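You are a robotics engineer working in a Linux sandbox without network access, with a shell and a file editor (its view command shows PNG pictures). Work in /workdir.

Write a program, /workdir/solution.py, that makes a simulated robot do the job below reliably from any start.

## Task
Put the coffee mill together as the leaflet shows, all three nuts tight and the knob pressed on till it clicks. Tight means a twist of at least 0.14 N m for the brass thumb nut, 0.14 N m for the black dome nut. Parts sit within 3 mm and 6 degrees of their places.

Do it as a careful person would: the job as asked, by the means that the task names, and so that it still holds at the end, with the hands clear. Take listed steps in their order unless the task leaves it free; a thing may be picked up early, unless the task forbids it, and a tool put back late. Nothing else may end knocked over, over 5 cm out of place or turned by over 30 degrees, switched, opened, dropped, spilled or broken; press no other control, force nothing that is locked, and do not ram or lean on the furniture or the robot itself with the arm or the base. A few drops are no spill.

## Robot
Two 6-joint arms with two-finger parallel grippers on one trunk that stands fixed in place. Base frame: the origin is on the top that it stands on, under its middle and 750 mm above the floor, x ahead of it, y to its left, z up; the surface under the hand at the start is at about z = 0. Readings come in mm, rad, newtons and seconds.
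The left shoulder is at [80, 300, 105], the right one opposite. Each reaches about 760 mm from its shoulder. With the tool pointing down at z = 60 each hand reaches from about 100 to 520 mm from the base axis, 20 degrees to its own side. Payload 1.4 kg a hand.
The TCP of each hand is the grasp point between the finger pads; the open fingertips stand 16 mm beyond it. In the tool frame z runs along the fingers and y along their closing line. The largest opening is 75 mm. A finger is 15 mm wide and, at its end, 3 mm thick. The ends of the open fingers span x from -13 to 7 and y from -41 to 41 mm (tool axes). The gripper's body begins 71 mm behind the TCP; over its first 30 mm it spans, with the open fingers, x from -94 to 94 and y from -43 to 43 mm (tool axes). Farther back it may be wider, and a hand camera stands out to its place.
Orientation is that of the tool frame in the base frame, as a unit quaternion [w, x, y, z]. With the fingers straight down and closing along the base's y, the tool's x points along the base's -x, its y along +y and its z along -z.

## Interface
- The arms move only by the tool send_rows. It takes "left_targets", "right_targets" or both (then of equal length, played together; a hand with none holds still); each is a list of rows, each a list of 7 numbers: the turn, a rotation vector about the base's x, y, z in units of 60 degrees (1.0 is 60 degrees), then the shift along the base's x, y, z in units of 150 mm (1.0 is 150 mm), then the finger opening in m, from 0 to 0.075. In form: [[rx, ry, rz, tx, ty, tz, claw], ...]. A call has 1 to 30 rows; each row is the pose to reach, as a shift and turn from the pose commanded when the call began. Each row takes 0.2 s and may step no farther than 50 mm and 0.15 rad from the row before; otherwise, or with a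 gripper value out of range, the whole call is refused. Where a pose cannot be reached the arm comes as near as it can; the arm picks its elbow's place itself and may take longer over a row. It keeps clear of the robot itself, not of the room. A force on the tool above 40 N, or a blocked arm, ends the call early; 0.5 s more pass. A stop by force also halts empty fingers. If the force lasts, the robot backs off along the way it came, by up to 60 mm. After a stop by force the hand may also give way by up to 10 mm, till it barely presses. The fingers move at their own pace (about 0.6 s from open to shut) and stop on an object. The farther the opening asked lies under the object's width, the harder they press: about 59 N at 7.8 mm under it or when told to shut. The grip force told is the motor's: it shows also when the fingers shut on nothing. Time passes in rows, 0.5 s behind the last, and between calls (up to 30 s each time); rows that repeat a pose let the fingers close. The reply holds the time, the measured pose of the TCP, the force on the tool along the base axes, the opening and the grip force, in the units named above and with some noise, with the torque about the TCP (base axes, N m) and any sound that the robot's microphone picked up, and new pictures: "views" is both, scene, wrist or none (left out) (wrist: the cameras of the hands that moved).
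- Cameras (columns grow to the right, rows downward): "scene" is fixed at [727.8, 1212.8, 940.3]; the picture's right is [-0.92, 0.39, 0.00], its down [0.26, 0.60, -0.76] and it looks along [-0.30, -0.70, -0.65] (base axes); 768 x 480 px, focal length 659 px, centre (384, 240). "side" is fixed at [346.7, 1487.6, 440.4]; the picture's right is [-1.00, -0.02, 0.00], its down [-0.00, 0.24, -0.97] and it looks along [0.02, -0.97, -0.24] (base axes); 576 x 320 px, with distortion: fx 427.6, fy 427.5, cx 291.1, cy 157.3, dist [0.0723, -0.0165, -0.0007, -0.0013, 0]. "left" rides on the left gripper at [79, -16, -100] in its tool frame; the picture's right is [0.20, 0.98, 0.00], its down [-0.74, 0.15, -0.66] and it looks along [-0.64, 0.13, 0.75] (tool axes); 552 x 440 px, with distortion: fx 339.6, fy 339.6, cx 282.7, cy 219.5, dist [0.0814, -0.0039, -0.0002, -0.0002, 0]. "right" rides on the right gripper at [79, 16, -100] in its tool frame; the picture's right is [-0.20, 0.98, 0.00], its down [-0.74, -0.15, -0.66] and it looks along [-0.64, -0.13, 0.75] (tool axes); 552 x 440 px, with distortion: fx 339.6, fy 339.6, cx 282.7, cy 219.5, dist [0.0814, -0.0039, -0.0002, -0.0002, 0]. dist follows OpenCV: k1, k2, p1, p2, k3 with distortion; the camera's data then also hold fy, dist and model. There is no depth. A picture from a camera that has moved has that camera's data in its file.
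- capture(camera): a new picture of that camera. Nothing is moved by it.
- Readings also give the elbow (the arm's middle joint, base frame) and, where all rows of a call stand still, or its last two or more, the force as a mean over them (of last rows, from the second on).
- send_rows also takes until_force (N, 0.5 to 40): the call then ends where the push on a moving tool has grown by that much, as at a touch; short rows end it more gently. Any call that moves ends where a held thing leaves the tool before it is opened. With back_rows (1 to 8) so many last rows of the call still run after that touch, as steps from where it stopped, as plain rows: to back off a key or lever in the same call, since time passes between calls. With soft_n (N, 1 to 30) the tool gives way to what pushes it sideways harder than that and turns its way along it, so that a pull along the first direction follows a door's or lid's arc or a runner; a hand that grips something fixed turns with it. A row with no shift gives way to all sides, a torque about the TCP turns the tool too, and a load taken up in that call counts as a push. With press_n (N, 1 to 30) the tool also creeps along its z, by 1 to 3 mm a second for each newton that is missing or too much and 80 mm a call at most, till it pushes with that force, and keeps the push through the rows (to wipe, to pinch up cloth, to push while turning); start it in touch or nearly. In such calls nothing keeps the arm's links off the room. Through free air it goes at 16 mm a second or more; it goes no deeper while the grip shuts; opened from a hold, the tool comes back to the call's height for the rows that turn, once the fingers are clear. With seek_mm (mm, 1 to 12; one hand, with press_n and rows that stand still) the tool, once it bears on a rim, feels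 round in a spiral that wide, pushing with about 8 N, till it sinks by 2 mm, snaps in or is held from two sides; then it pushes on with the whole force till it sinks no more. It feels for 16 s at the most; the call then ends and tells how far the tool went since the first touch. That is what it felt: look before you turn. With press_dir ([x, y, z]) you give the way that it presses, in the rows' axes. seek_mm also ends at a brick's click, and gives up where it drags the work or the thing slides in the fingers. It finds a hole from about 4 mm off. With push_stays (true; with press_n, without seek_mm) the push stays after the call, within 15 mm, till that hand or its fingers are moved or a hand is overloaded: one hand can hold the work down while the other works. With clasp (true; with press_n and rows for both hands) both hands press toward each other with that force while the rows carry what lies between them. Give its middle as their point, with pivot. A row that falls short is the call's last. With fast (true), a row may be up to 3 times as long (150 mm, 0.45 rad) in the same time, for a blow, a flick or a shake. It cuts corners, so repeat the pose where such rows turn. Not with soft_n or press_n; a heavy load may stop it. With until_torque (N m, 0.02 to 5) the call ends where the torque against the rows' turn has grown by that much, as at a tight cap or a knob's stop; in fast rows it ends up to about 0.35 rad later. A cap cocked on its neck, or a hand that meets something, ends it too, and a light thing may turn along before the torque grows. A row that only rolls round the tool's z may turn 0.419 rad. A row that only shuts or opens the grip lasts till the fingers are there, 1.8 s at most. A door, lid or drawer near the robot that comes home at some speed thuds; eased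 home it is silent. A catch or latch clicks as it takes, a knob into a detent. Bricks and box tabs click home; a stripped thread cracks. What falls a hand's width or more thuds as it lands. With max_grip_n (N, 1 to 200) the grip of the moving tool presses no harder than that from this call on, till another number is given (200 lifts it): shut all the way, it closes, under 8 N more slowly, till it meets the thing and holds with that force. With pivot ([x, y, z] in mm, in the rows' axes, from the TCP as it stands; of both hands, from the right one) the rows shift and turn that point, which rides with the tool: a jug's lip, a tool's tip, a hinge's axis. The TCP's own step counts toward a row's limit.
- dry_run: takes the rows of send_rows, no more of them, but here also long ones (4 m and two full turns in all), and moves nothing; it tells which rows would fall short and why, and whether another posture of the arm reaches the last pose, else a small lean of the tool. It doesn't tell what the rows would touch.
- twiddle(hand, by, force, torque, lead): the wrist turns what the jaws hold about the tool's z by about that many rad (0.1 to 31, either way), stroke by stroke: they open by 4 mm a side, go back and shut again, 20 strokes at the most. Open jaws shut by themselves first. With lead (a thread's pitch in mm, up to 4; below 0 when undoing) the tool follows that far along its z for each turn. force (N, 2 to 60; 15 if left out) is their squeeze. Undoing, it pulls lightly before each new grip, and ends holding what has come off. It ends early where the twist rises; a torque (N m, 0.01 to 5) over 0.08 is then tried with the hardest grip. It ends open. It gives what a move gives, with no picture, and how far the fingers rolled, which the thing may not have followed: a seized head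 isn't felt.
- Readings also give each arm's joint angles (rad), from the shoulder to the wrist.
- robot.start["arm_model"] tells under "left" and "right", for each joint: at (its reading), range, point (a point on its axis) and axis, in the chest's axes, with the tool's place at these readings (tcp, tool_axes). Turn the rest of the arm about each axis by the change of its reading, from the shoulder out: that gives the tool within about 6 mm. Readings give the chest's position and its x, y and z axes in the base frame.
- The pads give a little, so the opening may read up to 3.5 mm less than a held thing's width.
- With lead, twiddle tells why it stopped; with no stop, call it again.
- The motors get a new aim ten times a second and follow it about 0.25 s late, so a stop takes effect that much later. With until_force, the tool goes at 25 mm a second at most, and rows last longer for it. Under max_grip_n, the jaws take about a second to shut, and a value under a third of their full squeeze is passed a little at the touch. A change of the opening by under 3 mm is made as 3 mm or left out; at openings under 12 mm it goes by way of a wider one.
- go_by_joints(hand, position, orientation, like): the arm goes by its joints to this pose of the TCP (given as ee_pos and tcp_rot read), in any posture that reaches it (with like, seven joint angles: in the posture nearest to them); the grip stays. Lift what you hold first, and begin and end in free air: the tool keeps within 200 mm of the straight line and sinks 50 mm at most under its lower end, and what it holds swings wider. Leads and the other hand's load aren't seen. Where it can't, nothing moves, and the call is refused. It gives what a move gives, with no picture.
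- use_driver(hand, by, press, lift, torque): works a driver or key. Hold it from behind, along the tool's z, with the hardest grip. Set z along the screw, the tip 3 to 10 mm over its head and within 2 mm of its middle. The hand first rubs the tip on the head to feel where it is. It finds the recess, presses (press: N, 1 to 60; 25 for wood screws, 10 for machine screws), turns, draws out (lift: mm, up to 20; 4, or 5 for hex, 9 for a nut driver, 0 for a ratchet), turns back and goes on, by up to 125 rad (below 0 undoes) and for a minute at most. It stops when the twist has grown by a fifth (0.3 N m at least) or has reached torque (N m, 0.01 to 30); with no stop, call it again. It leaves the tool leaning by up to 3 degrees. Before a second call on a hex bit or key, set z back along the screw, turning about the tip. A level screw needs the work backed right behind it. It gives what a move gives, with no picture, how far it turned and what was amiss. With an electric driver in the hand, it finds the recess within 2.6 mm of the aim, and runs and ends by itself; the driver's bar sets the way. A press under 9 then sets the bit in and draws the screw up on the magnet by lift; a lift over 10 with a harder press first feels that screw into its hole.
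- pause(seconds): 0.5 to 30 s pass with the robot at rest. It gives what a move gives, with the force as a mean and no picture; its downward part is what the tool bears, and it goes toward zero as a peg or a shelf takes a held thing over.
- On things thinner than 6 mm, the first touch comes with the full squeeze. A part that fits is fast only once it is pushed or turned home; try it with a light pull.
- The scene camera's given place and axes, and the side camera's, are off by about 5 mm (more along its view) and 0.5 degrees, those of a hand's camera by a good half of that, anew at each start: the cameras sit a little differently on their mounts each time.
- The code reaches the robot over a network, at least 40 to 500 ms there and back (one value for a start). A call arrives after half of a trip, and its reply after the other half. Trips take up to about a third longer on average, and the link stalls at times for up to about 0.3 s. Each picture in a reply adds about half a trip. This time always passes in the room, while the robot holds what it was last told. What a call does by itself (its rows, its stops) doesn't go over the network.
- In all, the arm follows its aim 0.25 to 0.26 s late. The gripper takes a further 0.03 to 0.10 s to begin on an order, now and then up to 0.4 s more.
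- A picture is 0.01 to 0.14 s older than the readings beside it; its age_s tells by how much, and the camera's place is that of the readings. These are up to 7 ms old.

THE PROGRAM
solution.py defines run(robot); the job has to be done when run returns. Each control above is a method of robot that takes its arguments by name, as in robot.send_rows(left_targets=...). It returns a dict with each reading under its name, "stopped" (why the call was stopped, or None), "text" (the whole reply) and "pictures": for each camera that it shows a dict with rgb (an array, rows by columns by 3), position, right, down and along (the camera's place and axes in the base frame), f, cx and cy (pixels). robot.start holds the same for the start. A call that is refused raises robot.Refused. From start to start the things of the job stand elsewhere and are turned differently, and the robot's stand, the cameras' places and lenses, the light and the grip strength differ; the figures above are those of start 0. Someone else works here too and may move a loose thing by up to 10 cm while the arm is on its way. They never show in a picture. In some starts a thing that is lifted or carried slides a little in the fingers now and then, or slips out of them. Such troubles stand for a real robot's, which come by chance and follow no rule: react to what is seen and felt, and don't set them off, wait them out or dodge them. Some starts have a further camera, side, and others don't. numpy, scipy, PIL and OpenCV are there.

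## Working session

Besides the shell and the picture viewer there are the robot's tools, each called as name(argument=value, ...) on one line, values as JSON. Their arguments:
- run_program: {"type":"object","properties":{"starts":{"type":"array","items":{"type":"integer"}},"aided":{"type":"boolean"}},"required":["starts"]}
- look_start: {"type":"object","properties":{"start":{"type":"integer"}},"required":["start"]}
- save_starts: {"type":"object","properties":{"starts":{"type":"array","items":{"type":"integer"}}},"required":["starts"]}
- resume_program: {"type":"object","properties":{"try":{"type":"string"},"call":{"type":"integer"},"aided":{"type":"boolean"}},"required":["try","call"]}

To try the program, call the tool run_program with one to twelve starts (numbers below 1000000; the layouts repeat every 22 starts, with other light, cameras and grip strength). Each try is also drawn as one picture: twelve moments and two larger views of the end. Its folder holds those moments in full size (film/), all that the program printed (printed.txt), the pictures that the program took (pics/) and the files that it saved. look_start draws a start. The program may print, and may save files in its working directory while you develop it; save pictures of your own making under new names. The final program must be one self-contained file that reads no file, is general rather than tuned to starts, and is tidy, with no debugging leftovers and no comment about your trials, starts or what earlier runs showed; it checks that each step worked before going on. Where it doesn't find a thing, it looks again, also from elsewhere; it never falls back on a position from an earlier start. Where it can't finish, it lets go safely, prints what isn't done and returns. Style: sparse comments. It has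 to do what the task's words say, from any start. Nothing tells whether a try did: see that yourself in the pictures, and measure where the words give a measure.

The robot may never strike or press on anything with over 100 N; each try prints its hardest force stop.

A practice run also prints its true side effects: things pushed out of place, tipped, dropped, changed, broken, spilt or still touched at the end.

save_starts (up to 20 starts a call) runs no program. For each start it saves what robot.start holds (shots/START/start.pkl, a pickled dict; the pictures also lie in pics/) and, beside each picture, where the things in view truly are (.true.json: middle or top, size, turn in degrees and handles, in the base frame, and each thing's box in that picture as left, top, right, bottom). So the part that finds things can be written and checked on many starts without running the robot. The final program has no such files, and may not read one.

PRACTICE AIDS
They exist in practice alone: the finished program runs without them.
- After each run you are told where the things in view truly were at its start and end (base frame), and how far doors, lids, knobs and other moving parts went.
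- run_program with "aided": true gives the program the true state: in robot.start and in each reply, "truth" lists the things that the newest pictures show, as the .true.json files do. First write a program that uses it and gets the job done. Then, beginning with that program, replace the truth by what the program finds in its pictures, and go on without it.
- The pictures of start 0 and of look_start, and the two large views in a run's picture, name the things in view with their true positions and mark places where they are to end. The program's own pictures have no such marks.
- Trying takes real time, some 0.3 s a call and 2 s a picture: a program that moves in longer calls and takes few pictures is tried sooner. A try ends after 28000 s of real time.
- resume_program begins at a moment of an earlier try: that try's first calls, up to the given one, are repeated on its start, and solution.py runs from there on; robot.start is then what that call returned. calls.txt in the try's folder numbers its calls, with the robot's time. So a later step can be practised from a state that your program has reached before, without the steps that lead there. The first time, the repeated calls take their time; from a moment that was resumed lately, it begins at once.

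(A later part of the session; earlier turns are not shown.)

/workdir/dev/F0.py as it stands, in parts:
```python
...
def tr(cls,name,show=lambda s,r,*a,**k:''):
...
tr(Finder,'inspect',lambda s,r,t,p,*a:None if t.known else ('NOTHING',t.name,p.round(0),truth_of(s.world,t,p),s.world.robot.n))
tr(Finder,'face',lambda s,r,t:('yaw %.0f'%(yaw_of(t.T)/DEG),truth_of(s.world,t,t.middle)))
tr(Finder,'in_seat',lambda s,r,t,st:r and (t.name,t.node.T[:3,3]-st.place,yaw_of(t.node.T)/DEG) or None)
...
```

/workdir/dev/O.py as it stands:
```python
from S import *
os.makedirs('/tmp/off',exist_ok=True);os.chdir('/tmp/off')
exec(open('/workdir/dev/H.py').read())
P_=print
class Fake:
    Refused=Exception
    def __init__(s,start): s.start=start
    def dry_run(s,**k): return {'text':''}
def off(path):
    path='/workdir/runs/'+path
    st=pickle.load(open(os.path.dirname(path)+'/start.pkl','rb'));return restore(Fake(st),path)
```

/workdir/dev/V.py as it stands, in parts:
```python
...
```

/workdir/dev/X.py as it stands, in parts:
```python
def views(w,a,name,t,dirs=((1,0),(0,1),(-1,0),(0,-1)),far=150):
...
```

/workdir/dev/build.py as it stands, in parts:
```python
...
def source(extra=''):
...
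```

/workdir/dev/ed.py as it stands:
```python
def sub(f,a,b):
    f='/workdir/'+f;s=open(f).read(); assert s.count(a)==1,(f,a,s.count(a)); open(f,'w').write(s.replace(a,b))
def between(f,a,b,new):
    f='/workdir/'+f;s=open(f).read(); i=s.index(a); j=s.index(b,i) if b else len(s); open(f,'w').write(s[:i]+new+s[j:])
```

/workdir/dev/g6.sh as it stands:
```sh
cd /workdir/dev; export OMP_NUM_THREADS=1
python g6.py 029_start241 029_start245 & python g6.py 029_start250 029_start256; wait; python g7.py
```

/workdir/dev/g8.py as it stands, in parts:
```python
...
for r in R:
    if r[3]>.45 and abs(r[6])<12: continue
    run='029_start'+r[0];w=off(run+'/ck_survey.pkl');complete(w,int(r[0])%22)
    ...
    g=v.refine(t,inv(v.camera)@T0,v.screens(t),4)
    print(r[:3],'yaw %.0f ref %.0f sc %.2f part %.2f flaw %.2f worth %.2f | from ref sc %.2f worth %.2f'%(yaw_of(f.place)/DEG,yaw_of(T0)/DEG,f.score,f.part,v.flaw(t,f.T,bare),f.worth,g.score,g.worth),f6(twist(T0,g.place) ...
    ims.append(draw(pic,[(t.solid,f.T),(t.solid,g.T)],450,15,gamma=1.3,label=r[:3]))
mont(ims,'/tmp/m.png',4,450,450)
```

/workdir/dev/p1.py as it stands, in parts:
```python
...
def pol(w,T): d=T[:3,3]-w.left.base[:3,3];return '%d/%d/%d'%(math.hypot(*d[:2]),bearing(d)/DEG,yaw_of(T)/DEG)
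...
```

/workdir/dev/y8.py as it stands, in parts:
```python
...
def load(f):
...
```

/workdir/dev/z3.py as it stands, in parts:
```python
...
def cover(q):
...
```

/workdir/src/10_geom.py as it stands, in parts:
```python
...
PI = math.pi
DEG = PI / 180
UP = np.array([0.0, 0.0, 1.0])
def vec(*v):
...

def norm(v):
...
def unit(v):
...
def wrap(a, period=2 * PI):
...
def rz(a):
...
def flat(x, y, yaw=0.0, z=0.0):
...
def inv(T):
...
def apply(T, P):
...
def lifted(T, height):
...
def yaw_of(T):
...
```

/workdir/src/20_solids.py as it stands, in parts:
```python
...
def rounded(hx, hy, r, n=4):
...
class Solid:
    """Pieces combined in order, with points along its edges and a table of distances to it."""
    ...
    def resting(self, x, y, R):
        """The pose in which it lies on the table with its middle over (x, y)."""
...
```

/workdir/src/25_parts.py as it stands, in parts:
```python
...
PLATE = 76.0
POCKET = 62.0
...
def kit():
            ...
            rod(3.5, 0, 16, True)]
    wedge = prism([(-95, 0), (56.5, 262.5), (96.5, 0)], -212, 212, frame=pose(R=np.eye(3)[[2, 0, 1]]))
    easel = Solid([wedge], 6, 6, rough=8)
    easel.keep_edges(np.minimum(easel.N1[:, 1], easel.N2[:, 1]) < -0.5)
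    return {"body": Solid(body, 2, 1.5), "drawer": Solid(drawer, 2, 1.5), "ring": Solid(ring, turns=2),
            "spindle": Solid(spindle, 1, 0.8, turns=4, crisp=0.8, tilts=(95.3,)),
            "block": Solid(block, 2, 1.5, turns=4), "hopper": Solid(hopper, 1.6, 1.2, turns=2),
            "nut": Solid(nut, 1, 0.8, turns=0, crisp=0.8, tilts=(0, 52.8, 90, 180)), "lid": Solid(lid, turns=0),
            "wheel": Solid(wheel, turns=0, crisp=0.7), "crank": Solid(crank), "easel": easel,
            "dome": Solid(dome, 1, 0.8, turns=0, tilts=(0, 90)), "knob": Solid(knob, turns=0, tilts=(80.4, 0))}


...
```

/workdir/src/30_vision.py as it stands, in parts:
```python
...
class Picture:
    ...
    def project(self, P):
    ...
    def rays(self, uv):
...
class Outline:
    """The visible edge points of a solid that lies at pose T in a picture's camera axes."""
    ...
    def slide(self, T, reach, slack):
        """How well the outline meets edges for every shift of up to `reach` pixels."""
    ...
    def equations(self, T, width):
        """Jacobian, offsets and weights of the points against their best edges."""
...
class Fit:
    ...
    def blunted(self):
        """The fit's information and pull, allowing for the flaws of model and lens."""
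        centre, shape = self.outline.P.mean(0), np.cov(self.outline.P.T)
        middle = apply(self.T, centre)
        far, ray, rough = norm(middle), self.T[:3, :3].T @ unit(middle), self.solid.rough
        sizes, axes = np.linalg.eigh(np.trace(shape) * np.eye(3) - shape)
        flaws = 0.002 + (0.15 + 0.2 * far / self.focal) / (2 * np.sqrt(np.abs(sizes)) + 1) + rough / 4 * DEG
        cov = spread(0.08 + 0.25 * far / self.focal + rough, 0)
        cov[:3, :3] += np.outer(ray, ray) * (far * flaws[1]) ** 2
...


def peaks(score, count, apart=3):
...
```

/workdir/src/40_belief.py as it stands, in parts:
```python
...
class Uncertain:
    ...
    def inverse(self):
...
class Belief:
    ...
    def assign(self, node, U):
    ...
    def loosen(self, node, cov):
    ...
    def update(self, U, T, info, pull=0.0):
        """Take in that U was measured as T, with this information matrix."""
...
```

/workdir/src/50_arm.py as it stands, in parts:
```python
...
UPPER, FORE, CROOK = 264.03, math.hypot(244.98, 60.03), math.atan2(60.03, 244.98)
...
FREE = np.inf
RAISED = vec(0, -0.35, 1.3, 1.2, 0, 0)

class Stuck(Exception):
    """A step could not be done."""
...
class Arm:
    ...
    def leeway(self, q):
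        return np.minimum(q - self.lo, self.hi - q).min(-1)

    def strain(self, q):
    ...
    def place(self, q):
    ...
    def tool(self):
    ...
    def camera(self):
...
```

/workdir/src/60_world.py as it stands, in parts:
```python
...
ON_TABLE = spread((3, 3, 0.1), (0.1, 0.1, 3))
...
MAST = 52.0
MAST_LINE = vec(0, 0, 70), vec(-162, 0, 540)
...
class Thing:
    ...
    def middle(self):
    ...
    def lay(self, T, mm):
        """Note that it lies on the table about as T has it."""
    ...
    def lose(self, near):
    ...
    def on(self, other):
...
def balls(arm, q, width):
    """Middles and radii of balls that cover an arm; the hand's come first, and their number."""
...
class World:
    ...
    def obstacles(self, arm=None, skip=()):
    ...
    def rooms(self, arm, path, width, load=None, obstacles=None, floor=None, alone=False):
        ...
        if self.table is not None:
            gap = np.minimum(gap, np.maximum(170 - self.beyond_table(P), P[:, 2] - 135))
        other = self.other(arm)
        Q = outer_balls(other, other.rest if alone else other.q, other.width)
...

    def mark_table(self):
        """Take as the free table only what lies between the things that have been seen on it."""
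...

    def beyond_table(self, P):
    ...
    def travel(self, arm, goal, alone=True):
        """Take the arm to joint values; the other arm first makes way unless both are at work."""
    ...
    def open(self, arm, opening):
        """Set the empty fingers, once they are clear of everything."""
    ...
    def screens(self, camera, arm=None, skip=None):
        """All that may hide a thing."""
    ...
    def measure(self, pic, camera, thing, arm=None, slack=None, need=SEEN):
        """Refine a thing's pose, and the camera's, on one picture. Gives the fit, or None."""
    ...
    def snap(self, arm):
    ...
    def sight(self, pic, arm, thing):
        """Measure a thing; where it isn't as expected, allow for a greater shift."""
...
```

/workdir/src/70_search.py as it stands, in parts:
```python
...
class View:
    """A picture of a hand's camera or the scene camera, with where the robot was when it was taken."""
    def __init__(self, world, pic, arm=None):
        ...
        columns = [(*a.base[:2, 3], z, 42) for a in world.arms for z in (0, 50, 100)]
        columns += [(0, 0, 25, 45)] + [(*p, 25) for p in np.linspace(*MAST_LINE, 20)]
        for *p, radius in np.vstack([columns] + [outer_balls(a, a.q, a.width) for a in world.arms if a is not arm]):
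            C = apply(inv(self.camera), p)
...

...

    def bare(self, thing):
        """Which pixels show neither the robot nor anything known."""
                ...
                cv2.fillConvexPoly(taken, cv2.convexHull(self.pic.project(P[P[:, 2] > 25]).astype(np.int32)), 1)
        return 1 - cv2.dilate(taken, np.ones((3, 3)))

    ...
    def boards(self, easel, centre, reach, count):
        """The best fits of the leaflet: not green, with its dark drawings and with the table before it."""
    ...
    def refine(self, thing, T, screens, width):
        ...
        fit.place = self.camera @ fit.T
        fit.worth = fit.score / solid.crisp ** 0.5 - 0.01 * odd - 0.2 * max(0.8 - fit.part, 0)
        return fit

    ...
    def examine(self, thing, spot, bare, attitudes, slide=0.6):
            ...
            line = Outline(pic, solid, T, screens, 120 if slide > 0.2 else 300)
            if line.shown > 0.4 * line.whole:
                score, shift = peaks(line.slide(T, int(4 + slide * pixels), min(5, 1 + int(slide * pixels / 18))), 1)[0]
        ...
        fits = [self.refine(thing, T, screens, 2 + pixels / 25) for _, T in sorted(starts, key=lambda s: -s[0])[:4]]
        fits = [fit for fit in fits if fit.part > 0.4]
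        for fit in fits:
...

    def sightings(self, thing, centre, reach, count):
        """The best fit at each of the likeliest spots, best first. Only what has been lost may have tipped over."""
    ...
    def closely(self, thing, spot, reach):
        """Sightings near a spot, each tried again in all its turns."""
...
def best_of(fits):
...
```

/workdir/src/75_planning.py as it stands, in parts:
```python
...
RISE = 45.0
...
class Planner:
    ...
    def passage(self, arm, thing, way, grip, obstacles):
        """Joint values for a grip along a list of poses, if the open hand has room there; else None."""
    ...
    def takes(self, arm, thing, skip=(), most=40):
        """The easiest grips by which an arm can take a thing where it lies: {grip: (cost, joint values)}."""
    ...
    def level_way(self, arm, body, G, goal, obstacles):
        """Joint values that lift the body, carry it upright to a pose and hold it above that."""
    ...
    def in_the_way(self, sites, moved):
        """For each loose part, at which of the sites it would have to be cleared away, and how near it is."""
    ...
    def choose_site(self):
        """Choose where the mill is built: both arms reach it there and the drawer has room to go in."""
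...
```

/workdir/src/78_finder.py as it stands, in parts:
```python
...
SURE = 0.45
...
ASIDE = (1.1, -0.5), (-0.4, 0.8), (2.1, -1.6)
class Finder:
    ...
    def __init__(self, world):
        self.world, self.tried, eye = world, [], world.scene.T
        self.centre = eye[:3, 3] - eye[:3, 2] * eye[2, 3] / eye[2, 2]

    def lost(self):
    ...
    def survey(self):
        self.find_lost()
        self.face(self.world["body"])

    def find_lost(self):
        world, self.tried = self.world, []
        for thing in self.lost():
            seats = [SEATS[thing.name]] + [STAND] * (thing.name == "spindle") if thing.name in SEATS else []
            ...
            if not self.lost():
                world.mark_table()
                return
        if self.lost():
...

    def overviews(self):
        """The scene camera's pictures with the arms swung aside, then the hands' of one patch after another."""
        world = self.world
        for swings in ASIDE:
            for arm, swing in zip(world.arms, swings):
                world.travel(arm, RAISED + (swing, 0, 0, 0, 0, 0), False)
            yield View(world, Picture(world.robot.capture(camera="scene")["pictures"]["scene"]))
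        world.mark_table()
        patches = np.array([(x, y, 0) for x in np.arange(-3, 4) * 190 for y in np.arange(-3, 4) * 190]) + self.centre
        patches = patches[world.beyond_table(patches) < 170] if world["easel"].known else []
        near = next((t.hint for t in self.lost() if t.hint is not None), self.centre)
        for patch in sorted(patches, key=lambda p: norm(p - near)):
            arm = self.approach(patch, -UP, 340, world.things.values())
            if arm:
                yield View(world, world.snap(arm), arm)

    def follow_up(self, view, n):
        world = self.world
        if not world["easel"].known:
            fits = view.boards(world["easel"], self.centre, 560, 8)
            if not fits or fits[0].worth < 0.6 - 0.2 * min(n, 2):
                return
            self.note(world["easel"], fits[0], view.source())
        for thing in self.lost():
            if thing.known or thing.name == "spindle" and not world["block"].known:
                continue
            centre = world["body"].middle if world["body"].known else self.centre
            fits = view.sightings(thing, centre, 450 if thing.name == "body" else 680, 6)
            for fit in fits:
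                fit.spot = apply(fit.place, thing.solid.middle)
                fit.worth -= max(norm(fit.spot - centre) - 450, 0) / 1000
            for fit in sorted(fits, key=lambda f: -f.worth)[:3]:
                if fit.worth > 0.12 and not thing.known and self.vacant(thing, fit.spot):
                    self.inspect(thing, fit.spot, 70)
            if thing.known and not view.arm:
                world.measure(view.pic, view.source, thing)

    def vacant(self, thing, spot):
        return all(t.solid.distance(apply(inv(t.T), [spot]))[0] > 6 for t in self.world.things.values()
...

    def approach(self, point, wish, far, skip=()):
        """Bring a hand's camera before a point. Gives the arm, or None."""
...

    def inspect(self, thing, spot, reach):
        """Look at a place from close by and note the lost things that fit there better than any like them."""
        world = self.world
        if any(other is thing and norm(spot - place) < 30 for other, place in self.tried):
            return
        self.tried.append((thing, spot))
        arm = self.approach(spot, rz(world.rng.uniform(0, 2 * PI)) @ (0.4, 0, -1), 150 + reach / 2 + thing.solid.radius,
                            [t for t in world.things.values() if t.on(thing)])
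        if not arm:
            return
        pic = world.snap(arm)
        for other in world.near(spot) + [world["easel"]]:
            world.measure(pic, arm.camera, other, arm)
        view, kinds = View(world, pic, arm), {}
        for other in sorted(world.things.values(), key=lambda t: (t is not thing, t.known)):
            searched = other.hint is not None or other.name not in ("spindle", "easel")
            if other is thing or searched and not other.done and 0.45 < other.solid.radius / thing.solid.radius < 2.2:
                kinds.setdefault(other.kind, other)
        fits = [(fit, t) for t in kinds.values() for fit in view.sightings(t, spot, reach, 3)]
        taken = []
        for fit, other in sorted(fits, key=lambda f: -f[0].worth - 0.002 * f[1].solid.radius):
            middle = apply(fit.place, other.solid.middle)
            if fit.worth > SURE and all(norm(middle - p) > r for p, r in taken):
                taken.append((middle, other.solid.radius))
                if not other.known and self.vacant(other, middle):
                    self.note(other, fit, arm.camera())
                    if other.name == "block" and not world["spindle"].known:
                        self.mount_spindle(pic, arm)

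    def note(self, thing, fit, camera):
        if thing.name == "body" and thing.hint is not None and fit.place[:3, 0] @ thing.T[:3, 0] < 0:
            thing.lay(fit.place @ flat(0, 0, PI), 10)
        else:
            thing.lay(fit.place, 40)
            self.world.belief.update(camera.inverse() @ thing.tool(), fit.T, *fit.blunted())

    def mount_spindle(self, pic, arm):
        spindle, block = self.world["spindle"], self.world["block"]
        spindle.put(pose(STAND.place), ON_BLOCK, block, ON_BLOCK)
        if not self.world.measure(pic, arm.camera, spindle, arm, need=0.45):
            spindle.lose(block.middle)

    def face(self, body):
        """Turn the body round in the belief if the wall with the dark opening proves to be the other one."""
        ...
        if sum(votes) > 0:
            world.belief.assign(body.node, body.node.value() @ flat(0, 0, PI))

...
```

```bash
cd /workdir/dev && python - <<'E'
from ed import *
sub('src/50_arm.py',"RAISED = vec(0, -0.35, 1.3, 1.2, 0, 0)","RAISED = vec(0, -0.42, 1.3, 1.4, 0, 0)")
sub('src/50_arm.py',"""        return np.minimum(q - self.lo, self.hi - q).min(-1)
""","""        \"\"\"How far the joints are from their limits, and the wrist from passing over the base.\"\"\"
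        fore = q[..., 1] + q[..., 2]
        out = UPPER * np.sin(q[..., 1]) + FORE * np.sin(fore - CROOK) + 74 * np.sin(fore + q[..., 3])
        return np.minimum(np.minimum(q - self.lo, self.hi - q).min(-1), (out - 20) / 250)
""")
sub('src/60_world.py',"""            gap = np.minimum(gap, np.maximum(170 - self.beyond_table(P), P[:, 2] - 135))
""","""            gap = np.minimum(gap, self.unknown(arm, P))
""")
sub('src/60_world.py',"""    def mark_table(self):""",'''    def unknown(self, arm, P):
        """How far points stay from where others' things may stand, beside ours, or a wall, behind the easel."""
        beyond, (x, y, _) = self.beyond_table(P), apply(inv(self["easel"].T), P).T
        wall = np.max([125 - y - 0.2 * np.abs(x), 45 - beyond, 262 - np.hypot(*(P - arm.base[:3, 3]).T[:2])], 0)
        return np.minimum(wall, np.maximum(170 - beyond, P[:, 2] - 135))

    def mark_table(self):''')
sub('src/25_parts.py','"crank": Solid(crank)','"crank": Solid(crank, crisp=0.9)')
sub('src/70_search.py',"""        columns += [(0, 0, 25, 45)] + [(*p, 25) for p in np.linspace(*MAST_LINE, 20)]
""","""        columns += [(0, 0, z, MAST) for z in (0, 40)] + [(*p, 25) for p in np.linspace(*MAST_LINE, 20)]
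        for plate in (rounded(38, 103, 5) + a.base[:2, 3] - (5, 0) for a in world.arms):
            self.cover(self.robot, apply(inv(self.camera), np.c_[plate, np.zeros(len(plate))]))
""")
between('src/70_search.py',"    def bare(self","        return 1 - cv2.dilate",'''    def cover(self, mask, P):
        if np.any(P[:, 2] > 25):
            cv2.fillConvexPoly(mask, cv2.convexHull(self.pic.project(P[P[:, 2] > 25]).astype(np.int32)), 1)

    def bare(self, thing):
        """Which pixels show neither the robot nor anything known."""
        taken = self.robot.copy()
        for solid, T, _ in self.screens(thing):
            self.cover(taken, apply(T, solid.shell))
''')
between('src/70_search.py',"            if line.shown > 0.4 * line.whole:","        fits = [fit for fit in fits if",'''            score = line.slide(T, int(4 + slide * pixels), min(5, 1 + int(slide * pixels / 18)))
            for value, shift in peaks(score, 2) if line.shown > 0.4 * line.whole else ():
                ray = camera[:3, :3] @ pic.rays(pic.project(apply(T, solid.middle)) + shift)
                drop = apply(camera @ T, solid.middle)[2] - camera[2, 3]
                starts.append((value, back @ solid.resting(*(camera[:3, 3] + ray * drop / ray[2])[:2], R)))
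        starts = sorted(starts, key=lambda s: -s[0])[:min(6, 1 + len(attitudes))]
        fits = [self.refine(thing, T, screens, 2 + pixels / 25) for _, T in starts]
''')
between('src/78_finder.py',"    def overviews(self","    def vacant(",'''    def overviews(self):
        """The scene camera's pictures with the arms swung aside, the close ones taken so far, then patch by patch."""
        world = self.world
        for swings in ASIDE:
            for arm, swing in zip(world.arms, swings):
                world.travel(arm, RAISED + (swing, 0, 0, 0, 0, 0), False)
            yield View(world, Picture(world.robot.capture(camera="scene")["pictures"]["scene"]))
        yield from self.views[:12]
        patches = np.array([(x, y, 0) for x in np.arange(-3, 4) * 190 for y in np.arange(-3, 4) * 190]) + self.centre
        patches = patches[world.beyond_table(patches) < 170] if world["easel"].known else []
        near = next((t.hint for t in self.lost() if t.hint is not None), self.centre)
        for patch in sorted(patches, key=lambda p: norm(p - near)):
            arm = self.approach(patch, -UP, 340, world.things.values())
            if arm:
                yield View(world, world.snap(arm), arm)

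    def follow_up(self, view, n):
        """Inspect the places where a picture seems to show lost things; the later it is, the less sure they may be."""
        world = self.world
        if not world["easel"].known:
            fits = view.boards(world["easel"], self.centre, 560, 8)
            if not fits or fits[0].worth < 0.6 - 0.2 * min(n, 2):
                return
            self.note(world["easel"], fits[0], view.source())
        for thing in self.lost():
            if thing.known or thing.name == "spindle" and not world["block"].known:
                continue
            centre = world["body"].middle if world["body"].known else self.centre
            fits = view.sightings(thing, centre, 450 if thing.name == "body" else 680, 6)
            for fit in fits:
                fit.worth -= max(norm(fit.spot - centre) - 450, 0) / 1000
            for fit in sorted(fits, key=lambda f: -f.worth)[:3]:
                if fit.worth > max(0.3 - 0.06 * n, 0.15) and not thing.known and self.vacant(thing, fit.spot):
                    self.inspect(thing, fit.spot, 70)
            if thing.known and not view.arm:
                world.measure(view.pic, view.source, thing)

''')
between('src/78_finder.py',"    def inspect(self","    def mount_spindle",'''    def inspect(self, thing, spot, reach):
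        """Look at a place from close by, and again from elsewhere as long as something like the thing shows there."""
        if any(other is thing and norm(spot - place) < 30 for other, place in self.tried):
            return
        self.tried.append((thing, spot))
        start = self.world.rng.uniform(0, 2 * PI)
        for n in range(4):
            arm = self.approach(spot, rz(start + 2.4 * n) @ (0.4, 0, -1), 150 + reach / 2 + thing.solid.radius,
                                [t for t in self.world.things.values() if t.on(thing)])
            fit = arm and self.recognise(arm, thing, spot, reach, SURE - 0.03 * n)
            if thing.known or not fit or fit.worth < 0.18 + 0.05 * n:
                return
            spot, reach = fit.spot, 70

    def recognise(self, arm, thing, spot, reach, sure):
        """Note the lost things that fit near a spot better than any like them. Gives the sought one's best fit."""
        world = self.world
        pic = world.snap(arm)
        for other in world.near(spot) + [world["easel"]]:
            world.measure(pic, arm.camera, other, arm)
        view, kinds = View(world, pic, arm), {}
        self.views.append(view)
        for other in sorted(world.things.values(), key=lambda t: (t is not thing, t.known)):
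            searched = other.hint is not None or other.name not in ("spindle", "easel")
            if other is thing or searched and not other.done and 0.45 < other.solid.radius / thing.solid.radius < 2.2:
                kinds.setdefault(other.kind, other)
        fits, taken, rest = [(fit, t) for t in kinds.values() for fit in view.closely(t, spot, reach)], [], []
        for fit, other in sorted(fits, key=lambda f: -f[0].worth - 0.002 * f[1].solid.radius):
            if any(norm(fit.spot - p) < r for p, r in taken) or not self.vacant(other, fit.spot):
                continue
            if fit.worth > sure:
                taken.append((fit.spot, other.solid.radius))
                if not other.known:
                    self.note(other, fit, arm.camera())
                    if other.name == "block" and not world["spindle"].known:
                        self.mount_spindle(pic, arm)
            elif other is thing:
                rest.append(fit)
        return best_of(rest)

    def note(self, thing, fit, camera):
        if thing.name == "body" and thing.hint is not None:
            thing.lay(flat(*fit.place[:2, 3], yaw_of(thing.T) + wrap(yaw_of(fit.place) - yaw_of(thing.T), PI / 2)), 10)
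        else:
            thing.lay(fit.place, 40)
            self.world.belief.update(camera.inverse() @ thing.tool(), fit.T, *fit.blunted())
        self.world.mark_table()

''')
sub('src/78_finder.py',"        world, self.tried = self.world, []\n","        world, self.tried, self.views = self.world, [], []\n")
sub('src/78_finder.py',"        self.world, self.tried, eye = world, [], world.scene.T","        self.world, self.tried, self.views, eye = world, [], [], world.scene.T")
sub('src/78_finder.py',"""                world.mark_table()
                return""","""                return""")
sub('src/78_finder.py',"""        self.face(self.world["body"])
""","""        self.square(self.world["body"])
        self.face(self.world["body"])
""")
sub('src/78_finder.py',"    def face(self",'''    def square(self, body):
        """Give the body a quarter turn in the belief if its studs and notches show better that way."""
        world, marks = self.world, []
        arm = self.approach(apply(body.T, PLATE * UP), -UP, 240, [body])
        pic = arm and world.snap(arm)
        fit = arm and world.sight(pic, arm, body)
        if not fit:
            body.lose(body.middle)
            body.hint = None
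            raise Stuck("the body cannot be made out")
        for T in (fit.T, fit.T @ flat(0, 0, PI / 2)):
            line = Outline(pic, body.solid, T, world.screens(arm.camera().T, arm, body), 1500)
            inner = (line.P[:, 2] > POCKET) & (np.abs(line.P[:, :2]).max(1) < 58)
            marks.append(line.weight[inner] @ (line.equations(T, 1.5)[2][inner] - 0.35))
        if marks[1] > marks[0]:
            self.turn(body, PI / 2)

    def turn(self, body, angle):
        self.world.belief.assign(body.node, body.node.value() @ flat(0, 0, angle))
        self.world.belief.loosen(body.node, ON_TABLE)

    def face(self''')
sub('src/78_finder.py',"            world.belief.assign(body.node, body.node.value() @ flat(0, 0, PI))","            self.turn(body, PI)")
sub('dev/F0.py',"tr(Finder,'face'","tr(Finder,'turn',lambda s,r,t,a:a)\ntr(Finder,'recognise',lambda s,r,a,t,*k:None if t.known else (t.name,r and round(r.worth,2),s.world.robot.n))\ntr(Finder,'face'")
E
cat > g12.py <<'E'
from O import *
n=unit(vec(1,-1,0))
for k in (0,2,3,5,8,10,13,16,19,21):
    w=World(Fake(pickle.load(open(f'/workdir/shots/{k}/start.pkl','rb'))));a=w.right
    way=[a.q,a.q+(0,-.15,-.09,0,0,0),RAISED+a.q*(1,0,0,0,0,0)]
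    print(k,[round((lambda P,r,_:(P@n+r).max())(*balls(a,q,75))) for x,y in zip(way,way[1:]) for q in np.linspace(x,y,5)])
E
OMP_NUM_THREADS=1 python g12.py;  time bash g6.sh
```

```text
0 [538, 538, 537, 535, 533, 533, 513, 488, 458, 425]
2 [538, 538, 537, 535, 533, 533, 513, 488, 458, 425]
3 [543, 539, 535, 532, 529, 529, 519, 503, 480, 452]
5 [544, 540, 535, 533, 530, 530, 520, 504, 481, 452]
8 [543, 539, 534, 531, 529, 529, 519, 503, 480, 452]
10 [542, 538, 533, 529, 527, 527, 518, 502, 480, 452]
13 [538, 538, 537, 535, 533, 533, 513, 488, 458, 425]
16 [601, 596, 590, 584, 576, 576, 561, 541, 512, 476]
19 [538, 538, 537, 536, 533, 533, 513, 488, 458, 425]
21 [543, 539, 534, 531, 529, 529, 519, 503, 480, 452]
block   0.58 0.60 0.67 0.75 0.79 0.79 0.86 0.94
body    0.53 0.54 0.54y-89 0.55 0.59 0.63 0.64 0.67 0.68 0.69 0.73 0.74 0.76 0.77
crank   0.31 0.43y179 0.44 0.58 0.61 0.79
dome    0.44 0.54 0.60 0.66 0.68 0.69 0.71 0.71 0.79 0.81 0.81 0.86 0.88
drawer  0.65 0.65 0.71 0.75 0.75 0.76 0.77 0.77 0.78 0.80
hopper  0.53 0.55 0.62 0.62 0.67 0.74 0.80
knob    0.56 0.64 0.65 0.71 0.74
lid     0.58 0.64 0.65 0.73 0.76 0.83
nut     0.52 0.59 0.63 0.63 0.67 0.68 0.68 0.68 0.69 0.78 0.79 0.83
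ring    0.56 0.58 0.61 0.69y19 0.71 0.72y19 0.72 0.74 0.83
wheel   0.55 0.56 0.60 0.65 0.78
95 ok 88 wrong 3 time 4.107726154829327
real	3m37.361s
user	6m27.400s
sys	0m1.562s
```

```bash
cd /workdir/dev && sed -i 's/if r\[3\]>.45 and abs(r\[6\])<12: continue/if r[2]!="crank": continue/; s/f6(twist(T0,g.place)))/f6(twist(T0,g.place)),"raw %.0f"%g.surprise,np.sqrt(np.diag(np.linalg.inv(g.blunted()[0])))*[1,1,1,57,57,57])/; s/ims.append(draw(pic,\[(t.solid,f.T),(t.solid,g.T)\],450,15,gamma=1.3/ims.append(draw(pic,[(t.solid,g.T)],600,8,gamma=1.6/; s/4,450,450/3,600,600/' g8.py && OMP_NUM_THREADS=1 python g8.py
```

```text
('241', 17, 'crank') yaw 174 ref 174 sc 0.54 part 1.00 flaw 0.00 worth 0.45 | from ref sc 0.53 worth 0.32 [ 1.75 -0.5   5.22 -0.71 -1.12 -0.52] raw 13 [1.67 0.91 2.16 1.45 0.68 0.46]
('241', 19, 'crank') yaw -6 ref 174 sc 0.48 part 1.00 flaw 0.05 worth 0.44 | from ref sc 0.65 worth 0.49 [-3.03  1.62 -0.15 -3.17  1.05 -0.7 ] raw 19 [0.65 0.58 1.9  1.37 0.8  0.42]
('245', 23, 'crank') yaw 47 ref -135 sc 0.41 part 1.00 flaw 0.01 worth 0.28 | from ref sc 0.59 worth 0.05 [ 3.18 -1.95 -2.71  4.56 -1.16 -0.14] raw 41 [0.43 0.64 2.08 1.37 1.25 0.47]
('250', 22, 'crank') yaw 176 ref 176 sc 0.64 part 1.00 flaw 0.04 worth 0.61 | from ref sc 0.64 worth 0.66 [-1.16  0.3   1.05 -0.91  0.03 -0.36] raw 2 [0.29 0.79 1.63 1.4  1.13 0.59]
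('250', 24, 'crank') yaw 176 ref 176 sc 0.68 part 0.83 flaw 0.00 worth 0.58 | from ref sc 0.68 worth 0.58 [ 6.57 -2.65  6.15  0.16 -0.2  -0.35] raw 7 [2.64 1.74 2.59 1.66 0.85 0.69]
('256', 19, 'crank') yaw -170 ref -170 sc 0.75 part 1.00 flaw 0.00 worth 0.78 | from ref sc 0.75 worth 0.78 [ 0.48 -0.16 -1.16 -0.37 -0.5  -0.02] raw 1 [0.64 0.8  2.08 1.57 1.11 0.53]
```

View /tmp/m.png

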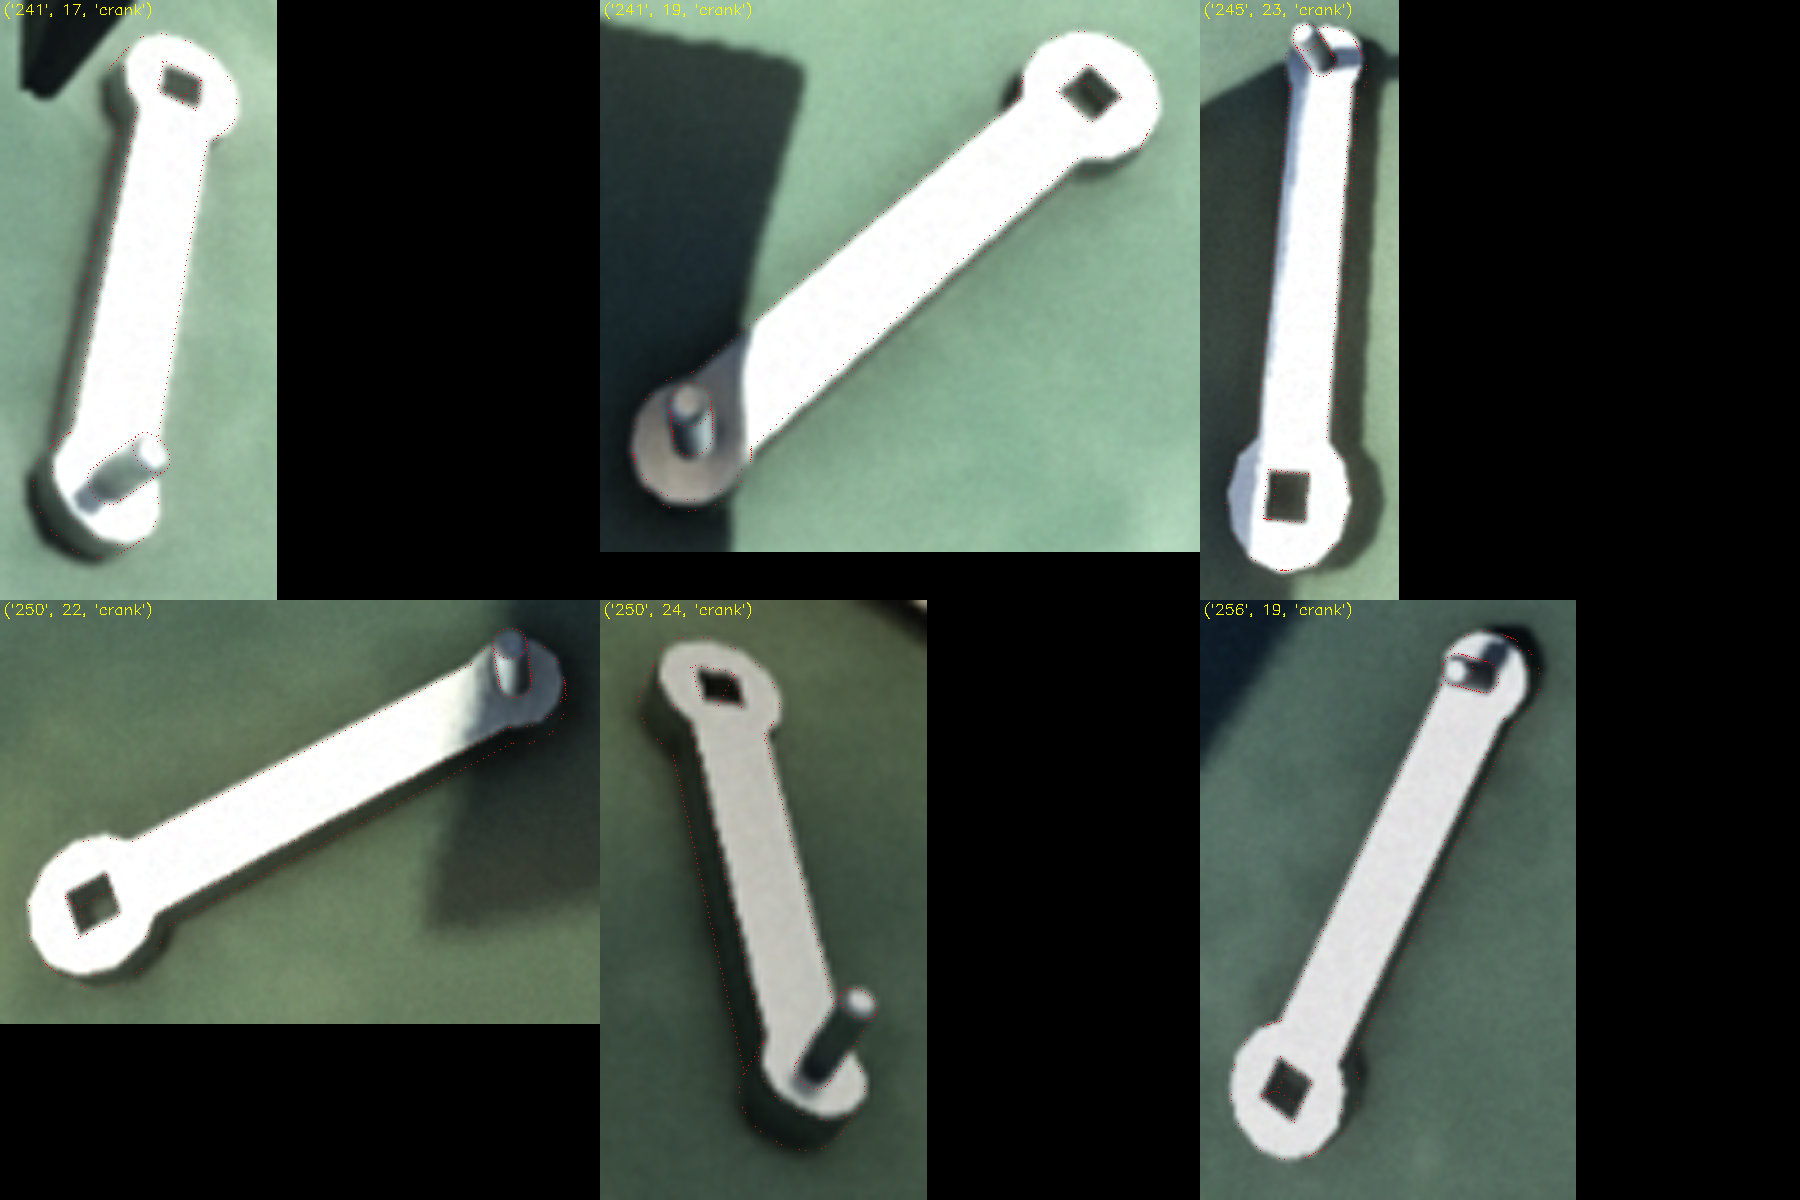

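```bash
cd /workdir/dev && python - <<'E'
from ed import *
sub('src/30_vision.py',"""        flaws = 0.002 + (0.15 + 0.2 * far / self.focal) / (2 * np.sqrt(np.abs(sizes)) + 1) + rough / 4 * DEG
""","""        sizes = 2 * np.sqrt(np.abs(sizes)) + 1
        flaws = 0.002 + (0.15 + 0.2 * far / self.focal) / sizes * np.sqrt(sizes[1] / sizes) + rough / 4 * DEG
""")
sub('src/70_search.py',"- 0.01 * odd -","- 0.07 * math.log1p(odd / 6) -")
E
time bash g6.sh; ls; cat e3.py | head -30
```

```text
block   0.58 0.59 0.67 0.78 0.79 0.79 0.86 0.94
body    0.53 0.54 0.54y-89 0.55 0.59 0.63 0.64 0.67 0.68 0.69 0.73 0.74 0.76 0.77
crank   0.49 0.52 0.56 0.62 0.64 0.79
dome    0.44 0.54 0.61 0.66 0.68 0.69 0.71 0.71 0.79 0.81 0.81 0.86 0.88
drawer  0.65 0.65 0.71 0.75 0.75 0.76 0.77 0.77 0.78 0.80
hopper  0.53 0.55 0.61 0.62 0.67 0.74 0.80
knob    0.59 0.65 0.66 0.71 0.74
lid     0.58 0.64 0.65 0.73 0.76 0.83
nut     0.52 0.59 0.63 0.63 0.67 0.68 0.68 0.68 0.69 0.78 0.79 0.83
ring    0.56 0.58 0.61 0.69y19 0.71 0.72y19 0.72 0.74 0.83
wheel   0.55 0.56 0.60 0.65 0.78
95 ok 91 wrong 3 time 3.9908662871310585
F0.py
H.py
O.py
S.py
V.py
X.py
__pycache__
build.py
cal_11.pkl
cal_7.pkl
d1.py
d2.py
d3.py
d4.py
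d5.py
e1.py
e2.py
e3.py
e4.py
e5.py
e6.py
ed.py
f1.py
f2.py
f3.py
g1.py
g10.py
g11.py
g12.py
g2.py
g3.py
g4.py
g5.py
g6.py
g6.sh
g7.py
g8.py
g9.py
k1.py
k2.py
k3.py
k4.py
kin0.py
layouts.py
lg.sh
lib0.py
lst.py
m1.py
m10.py
m2.pkl
m2.py
m3.pkl
m3.py
m4.py
m4_crank.pkl
m4_dome.pkl
m4_drawer.pkl
m4_hopper.pkl
m4_knob.pkl
m4_nut.pkl
m4_ring.pkl
m4_spindle.pkl
m4_wheel.pkl
m5.py
m6.py
m7.py
m8.py
m9.py
mont.py
p1.py
t1.py
t2.py
t_ik.py
tb.sh
v1.py
v2.py
v3.py
x1.py
x10.py
x11.py
x12.py
x13.py
x2.py
x3.py
x4.py
x5.py
x6.py
x7.py
x8.py
x9.py
y1.py
y2.py
y3.py
y4.py
y5.py
y6.py
y7.py
y8.py
z1.py
z2.py
z3.py
from d2 import *
views=[]
def make(D,raw=False):
    pc=[prism([(D['y0'],0),(D['y1'],D['top']),(96.5,0)],-D['w'],D['w'],frame=pose(R=np.eye(3)[[2,0,1]]))]
    if raw: return pc
    s=Solid(pc,6,6);k=np.minimum(s.N1[:,1],s.N2[:,1])<-.5;s.keep_edges(k);s.source=tuple(a[k] for a in s.source);return s
for k in (114,115,117,121,119,113,110,112,116,118,120):
    w=truth_world(k);S=survey(k);a,cam=goto(w,S[13]);p=Picture(S[13][3]);e=w['easel']
    for it in range(2):
      for t in sorted(w.things.values(),key=lambda t:-t.solid.radius):
        if t.known and t is not e: w.belief.reset(t.node,t.node.T,spread(.3,.3));w.measure(p,cam,t,None,slack=spread(.1,.1))
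    T=inv(cam().T)@e.T;views.append(dict(pic=p,T=T,prior=T))
res=[]
for y1 in range(-20,50,5):
  for top in range(260,305,4):
    so=make(dict(y0=-96.5,y1=y1,top=top,w=210.));res.append((np.mean([Outline(v['pic'],so,v['T']).slide(v['T'],2,1).max() for v in views]),y1,top))
res.sort(reverse=True);print(res[:4])
D=dict(y0=-96.5,y1=float(res[0][1]),top=float(res[0][2]),w=210.)
s=dims_fit(make,D,list(D),views,spread(1.5,.4),4,widths=[1.5,1.2,1,1],sd=10.)
ims=[];b=vec(0,D['y1']-D['y0'],D['top']);print(norm(b))
for v in views[:6]: ims.append(rectify(v['pic'],v['T'],(0,D['y0'],0),(1,0,0),unit(b),(-250,250),(-40,340),1.,30))
mont(ims,'/workdir/view/a.png',3,500,380)
real	3m31.988s
user	6m22.880s
sys	0m1.177s
```

```bash
cd /workdir/dev && cat p1.py
```

```text
from O import *
def world(k):
    st=pickle.load(open('/workdir/shots/%d/start.pkl'%k,'rb'));w=World(Proxy(Fake(st)));seed(w,k)
    if not w['easel'].known: w['easel'].put(flat(561,344,-PI/2),ON_TABLE)
    for a in w.arms: a.q=a.aim=a.rest
    for t in w.things.values():
        if not t.known: t.put(flat(200,100),ON_TABLE)
    K=w['knob'];m=K.middle;R=rz(yaw_of(K.T) if 0 else np.random.default_rng(k).uniform(-3,3))@ry(80.4*DEG);T=pose(m-R@K.solid.middle,R);T[2,3]-=apply(T,K.solid.hull)[:,2].min();K.put(T,ON_TABLE)
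    return w
def pol(w,T): d=T[:3,3]-w.left.base[:3,3];return '%d/%d/%d'%(math.hypot(*d[:2]),bearing(d)/DEG,yaw_of(T)/DEG)
if __name__=='__main__':
  for k in map(int,sys.argv[1:]):
    w=world(k);P=Planner(w);w.mark_table();t0=time.time();out=[]
    def shift(m): m.thing.put(m.goal,ON_TABLE);out.append('[%s %s>%s%s]'%(m.arm.name[0],m.thing.name,pol(w,m.goal),'L'*(tilt_of(m.goal)>.3)))
    try:
        was=pol(w,w['body'].T);mv=P.choose_site();out.append('site %s>%s t%.0f'%(was,pol(w,P.site) if mv else '',time.time()-t0))
        for t,b,_ in list(P.in_the_way(P.site[None],np.array([mv]))):
            if b[0]:
                m=P.to_spot(t)
                if m: shift(m)
                else: out.append('NOCLEAR '+t.name)
        if mv:
            m=P.to_site(P.site)
            if not m: out.append('NOWAY')
            w['body'].put(P.site,ON_TABLE)
        w['body'].done=True
        for n in SEATS:
            t=w[n]
            if not t.known: continue
            for i in range(4):
                m=P.to_seat(t)
                if m: break
                r=P.to_spot(t) or P.to_clear(t)
                if not r: break
                shift(r)
            if m: out.append('%s:%s%d'%(n[:2],m.arm.name[0],math.acos(-m.G[2,2])/DEG))
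            else: out.append('FAIL '+n)
            t.put(m.goal if m and n!='crank' else pose(SEATS[n].place) if n!='spindle' else pose(SEATS[n].place),ON_TABLE,w[SEATS[n].parent]);t.done=True
            if n=='spindle': t.node.T=pose(SEATS[n].place)
            if t.kind in('nut','dome'): p=P.turning(t,P.site,P.mill(P.site)+[(x.solid,x.T) for x in P.loose()]);out.append('(%s%d)'%(p[1].name[0],(p[3][0]-p[3][1])/DEG) if p else 'NOTURN')
    except Stuck as e: out.append(str(e))
    print(k,*out,'t%.0f'%(time.time()-t0),flush=True)
```

```bash
cd /workdir/dev && export OMP_NUM_THREADS=1; (timeout 570 python p1.py 0 3 8 13 16 19 1 4 6 7 11 > /tmp/pa.txt 2>&1 & timeout 570 python p1.py 21 2 5 9 10 12 14 15 17 18 20 > /tmp/pb.txt 2>&1; wait); cat /tmp/pa.txt /tmp/pb.txt | cut -c1-330
```

```text
0 site 405/-14/-42> t8 [l crank>308/29/-165] dr:l6 ri:l24 sp:l18 ho:l29 [l nut 1>469/26/-45] nu:l24 (l97) nu:l24 (l180) li:l24 wh:l24 cr:l24 do:l24 (l127) [l knob>163/-3/32L] [l knob>474/18/14] kn:l29 t26
3 site 230/15/-11>280/6/14 t8 dr:l6 ri:l6 sp:l18 ho:l24 nu:l11 (l172) nu:l11 (l135) li:l29 wh:l18 cr:l18 do:l24 (l142) kn:l29 t21
8 there is no room to build the mill t505
21 site 346/-14/124> t8 [l nut 1>276/12/-120] dr:l24 ri:l6 sp:l18 [l hopper>402/26/45] ho:l24 nu:l11 (l195) nu:l36 (l210) li:l24 wh:l18 cr:l18 do:l18 (l127) [l knob>551/31/156L] kn:l29 t23
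2 site 334/-12/-42>360/-14/-135 t6 dr:l11 ri:l6 sp:l18 [l hopper>335/26/90] ho:l29 nu:l11 (l150) [l nut 2>465/14/-165] nu:l11 (l127) li:l24 FAIL wheel cr:l18 do:l42 (l127) [l knob>443/8/-171L] [l knob>247/14/-75] kn:l24 t29
5 site 363/-23/-143> t7 [l hopper>429/12/180] dr:l0 ri:l6 sp:l18 ho:l29 nu:l18 (l157) nu:l29 (l127) li:l24 wh:l24 cr:l18 do:r42 (l135) [l knob>475/12/134L] kn:l29 t22
9 site 360/-50/57>360/-50/119 t9 dr:l18 ri:l11 sp:l18 ho:l29 FAIL nut 1 (l157) nu:l24 (l187) li:l24 wh:l24 cr:l18 do:l36 (l142) kn:l29 t22
10 site 376/-30/-130> t10 [l crank>450/3/-165] dr:l6 ri:r24 sp:l18 ho:l36 nu:l18 (l172) [l nut 2>442/28/105] nu:l11 (l135) li:l24 wh:r36 cr:l24 [r dome>366/-55/14] do:l24 (l135) kn:l29 t30
12 site 231/37/-119>279/-38/14 t6 [l lid>271/83/-135] [l drawer>276/49/-135] dr:l6 ri:l6 sp:l11 ho:l24 nu:l11 (l135) nu:l29 (l150) li:l18 wh:l18 cr:r29 do:l18 (l150) kn:l29 t20
14 site 285/34/84>340/-38/-45 t6 [l lid>271/-6/-165] dr:l11 ri:l6 sp:l18 ho:l24 nu:l18 (l187) nu:l11 (l157) li:l18 wh:l18 cr:l24 do:l18 (l150) [l knob>369/31/-141L] kn:l29 t23
15 site 307/-67/-41>320/-66/165 t9 dr:l0 ri:r0 sp:l18 ho:l24 nu:l11 (r97) nu:l11 (l135) li:r18 wh:r18 cr:l18 do:r18 (l119) kn:l29 t21
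17 site 172/16/90>280/1/180 t5 [l ring>379/71/75] dr:l6 ri:l11 sp:l18 ho:l29 nu:l11 (l142) nu:l11 (l187) li:l18 wh:l18 cr:l18 do:l18 (l142) [l knob>164/83/58L] [l knob>400/77/75] kn:l24 t23
18 site 234/72/-161>260/-58/0 t6 [l wheel>268/26/-120] dr:l0 ri:l6 sp:l11 ho:l42 nu:l11 (l135) nu:l18 (l157) li:l18 wh:l18 cr:l18 do:l18 (l142) [l knob>431/61/-79L] kn:l29 t21
20 site 270/20/-85>280/-14/-15 t5 [l crank>416/59/45] dr:l6 ri:l6 sp:l11 ho:l29 nu:l42 (l180) nu:l11 (l142) li:l18 wh:l18 cr:l18 do:l18 (l142) kn:l29 t16
```

```bash
cd /workdir/dev && cat > p2.py <<'E'
from p1 import *
k=int(sys.argv[1]);w=world(k);P=Planner(w);w.mark_table()
for t in w.things.values(): print(t.name,t.middle.round(0),pol(w,t.T),end='; ')
N=[0]
for name in ('to_site','turning','workable'):
    def wrapf(name,f=None):
        f=getattr(P,name)
        def g(*a,**k):
            t=time.time();r=f(*a,**k);print(name,a[0].name if name=='turning' else pol(w,a[0]),r if name=='workable' else r and (r[0] if name=='turning' else 'ok'),'%.1f'%(time.time()-t),flush=True);N[0]+=1
            if N[0]>16: sys.exit()
            return r
        setattr(P,name,g)
    wrapf(name)
print();P.choose_site()
E
OMP_NUM_THREADS=1 timeout 200 python p2.py 8
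```

```text
easel [530. -30. 131.] 573/-35/-131; body [216. 375.  46.] 173/25/149; drawer [398. 208.  21.] 327/-9/-157; hopper [535. 612.  23.] 568/33/119; lid [  16. -121.    7.] 423/-95/-40; block [152. 168.   7.] 160/-55/-129; spindle [152. 168.  62.] 160/-55/-129; crank [264. -48.  12.] 427/-55/177; ring [70. 98. 11.] 202/-87/117; wheel [101.  24.   5.] 279/-81/-16; knob [448. 416.  13.] 400/19/-59; dome [148. -16.  10.] 328/-74/-89; nut 1 [701. 292.   7.] 641/0/179; nut 2 [554. 421.   7.] 508/13/96; 
to_site 300/-45/135 None 17.9
to_site 320/-46/180 None 14.7
to_site 260/13/-135 None 7.3
to_site 260/13/-165 None 5.5
to_site 340/-49/135 None 18.2
to_site 359/-46/135 None 17.6
to_site 360/-50/165 None 15.1
to_site 380/-49/135 None 16.4
to_site 300/-45/150 None 15.2
to_site 320/-54/119 None 19.8
to_site 320/-42/119 None 21.2
to_site 240/13/150 None 6.4
to_site 240/9/45 None 6.3
```

```bash
cd /workdir/dev && cat > p3.py <<'E'
from p1 import *
w=world(8);P=Planner(w);w.mark_table();b=w['body'];a=w.left
site=flat(*(a.base[:2,3]+300*rz(-45*DEG)[:2,0]),135*DEG)
bl=[t for t,x,_ in P.in_the_way(site[None],np.array([True])) if x[0]];print([t.name for t in bl])
tk=P.takes(a,b,bl);print(len(tk));obs=w.obstacles(skip=[b,*bl])
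r0=w.room;import collections;C=collections.Counter()
def room(arm,path,width,load=None,obstacles=None,*k,**kk):
    r=r0(arm,path,width,load,obstacles,*k,**kk)
    if load:
        each={n:r0(arm,path,width,load,[(t.solid,t.T)],*k,**kk) for n,t in w.things.items() if t is not b and t not in bl};base=r0(arm,path,width,load,[],*k,**kk)
        n=min(each,key=each.get);C[n if each[n]<base else 'base',int(r//5*5)]+=1
    return r
w.room=room
for g in list(tk)[:12]:
    G=P.tools['body'][g]
    if P.passage(a,b,[site,lifted(site,RISE)],g,obs): P.level_way(a,b,G,site,obs)
print(C)
E
OMP_NUM_THREADS=1 timeout 300 python p3.py; grep -E "choose_site|to_spot|take" ../runs/028_start228/log.txt | head -5 | cut -c1-200
```

```text
[]
28
Counter({('base', 10): 56, ('drawer', 0): 54, ('drawer', -5): 54, ('drawer', 10): 39, ('base', 0): 25, ('base', -10): 1})
  choose_site (True, '174/25/149', '300/-45/135')
  take (True, 'body', 29.8, 'level 65.7/64.0', 'call', 24, 't', 56.8, None)
  take (True, 'drawer', 9.0, 'level 30.3/31.0', 'call', 48, 't', 97.7, None)
  take (True, 'ring', 40.3, 'level 13.2/14.0', 'call', 96, 't', 179.5, None)
  take (True, 'spindle', 9.0, 'level 50.0/50.0', 'call', 120, 't', 212.6, None)
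```

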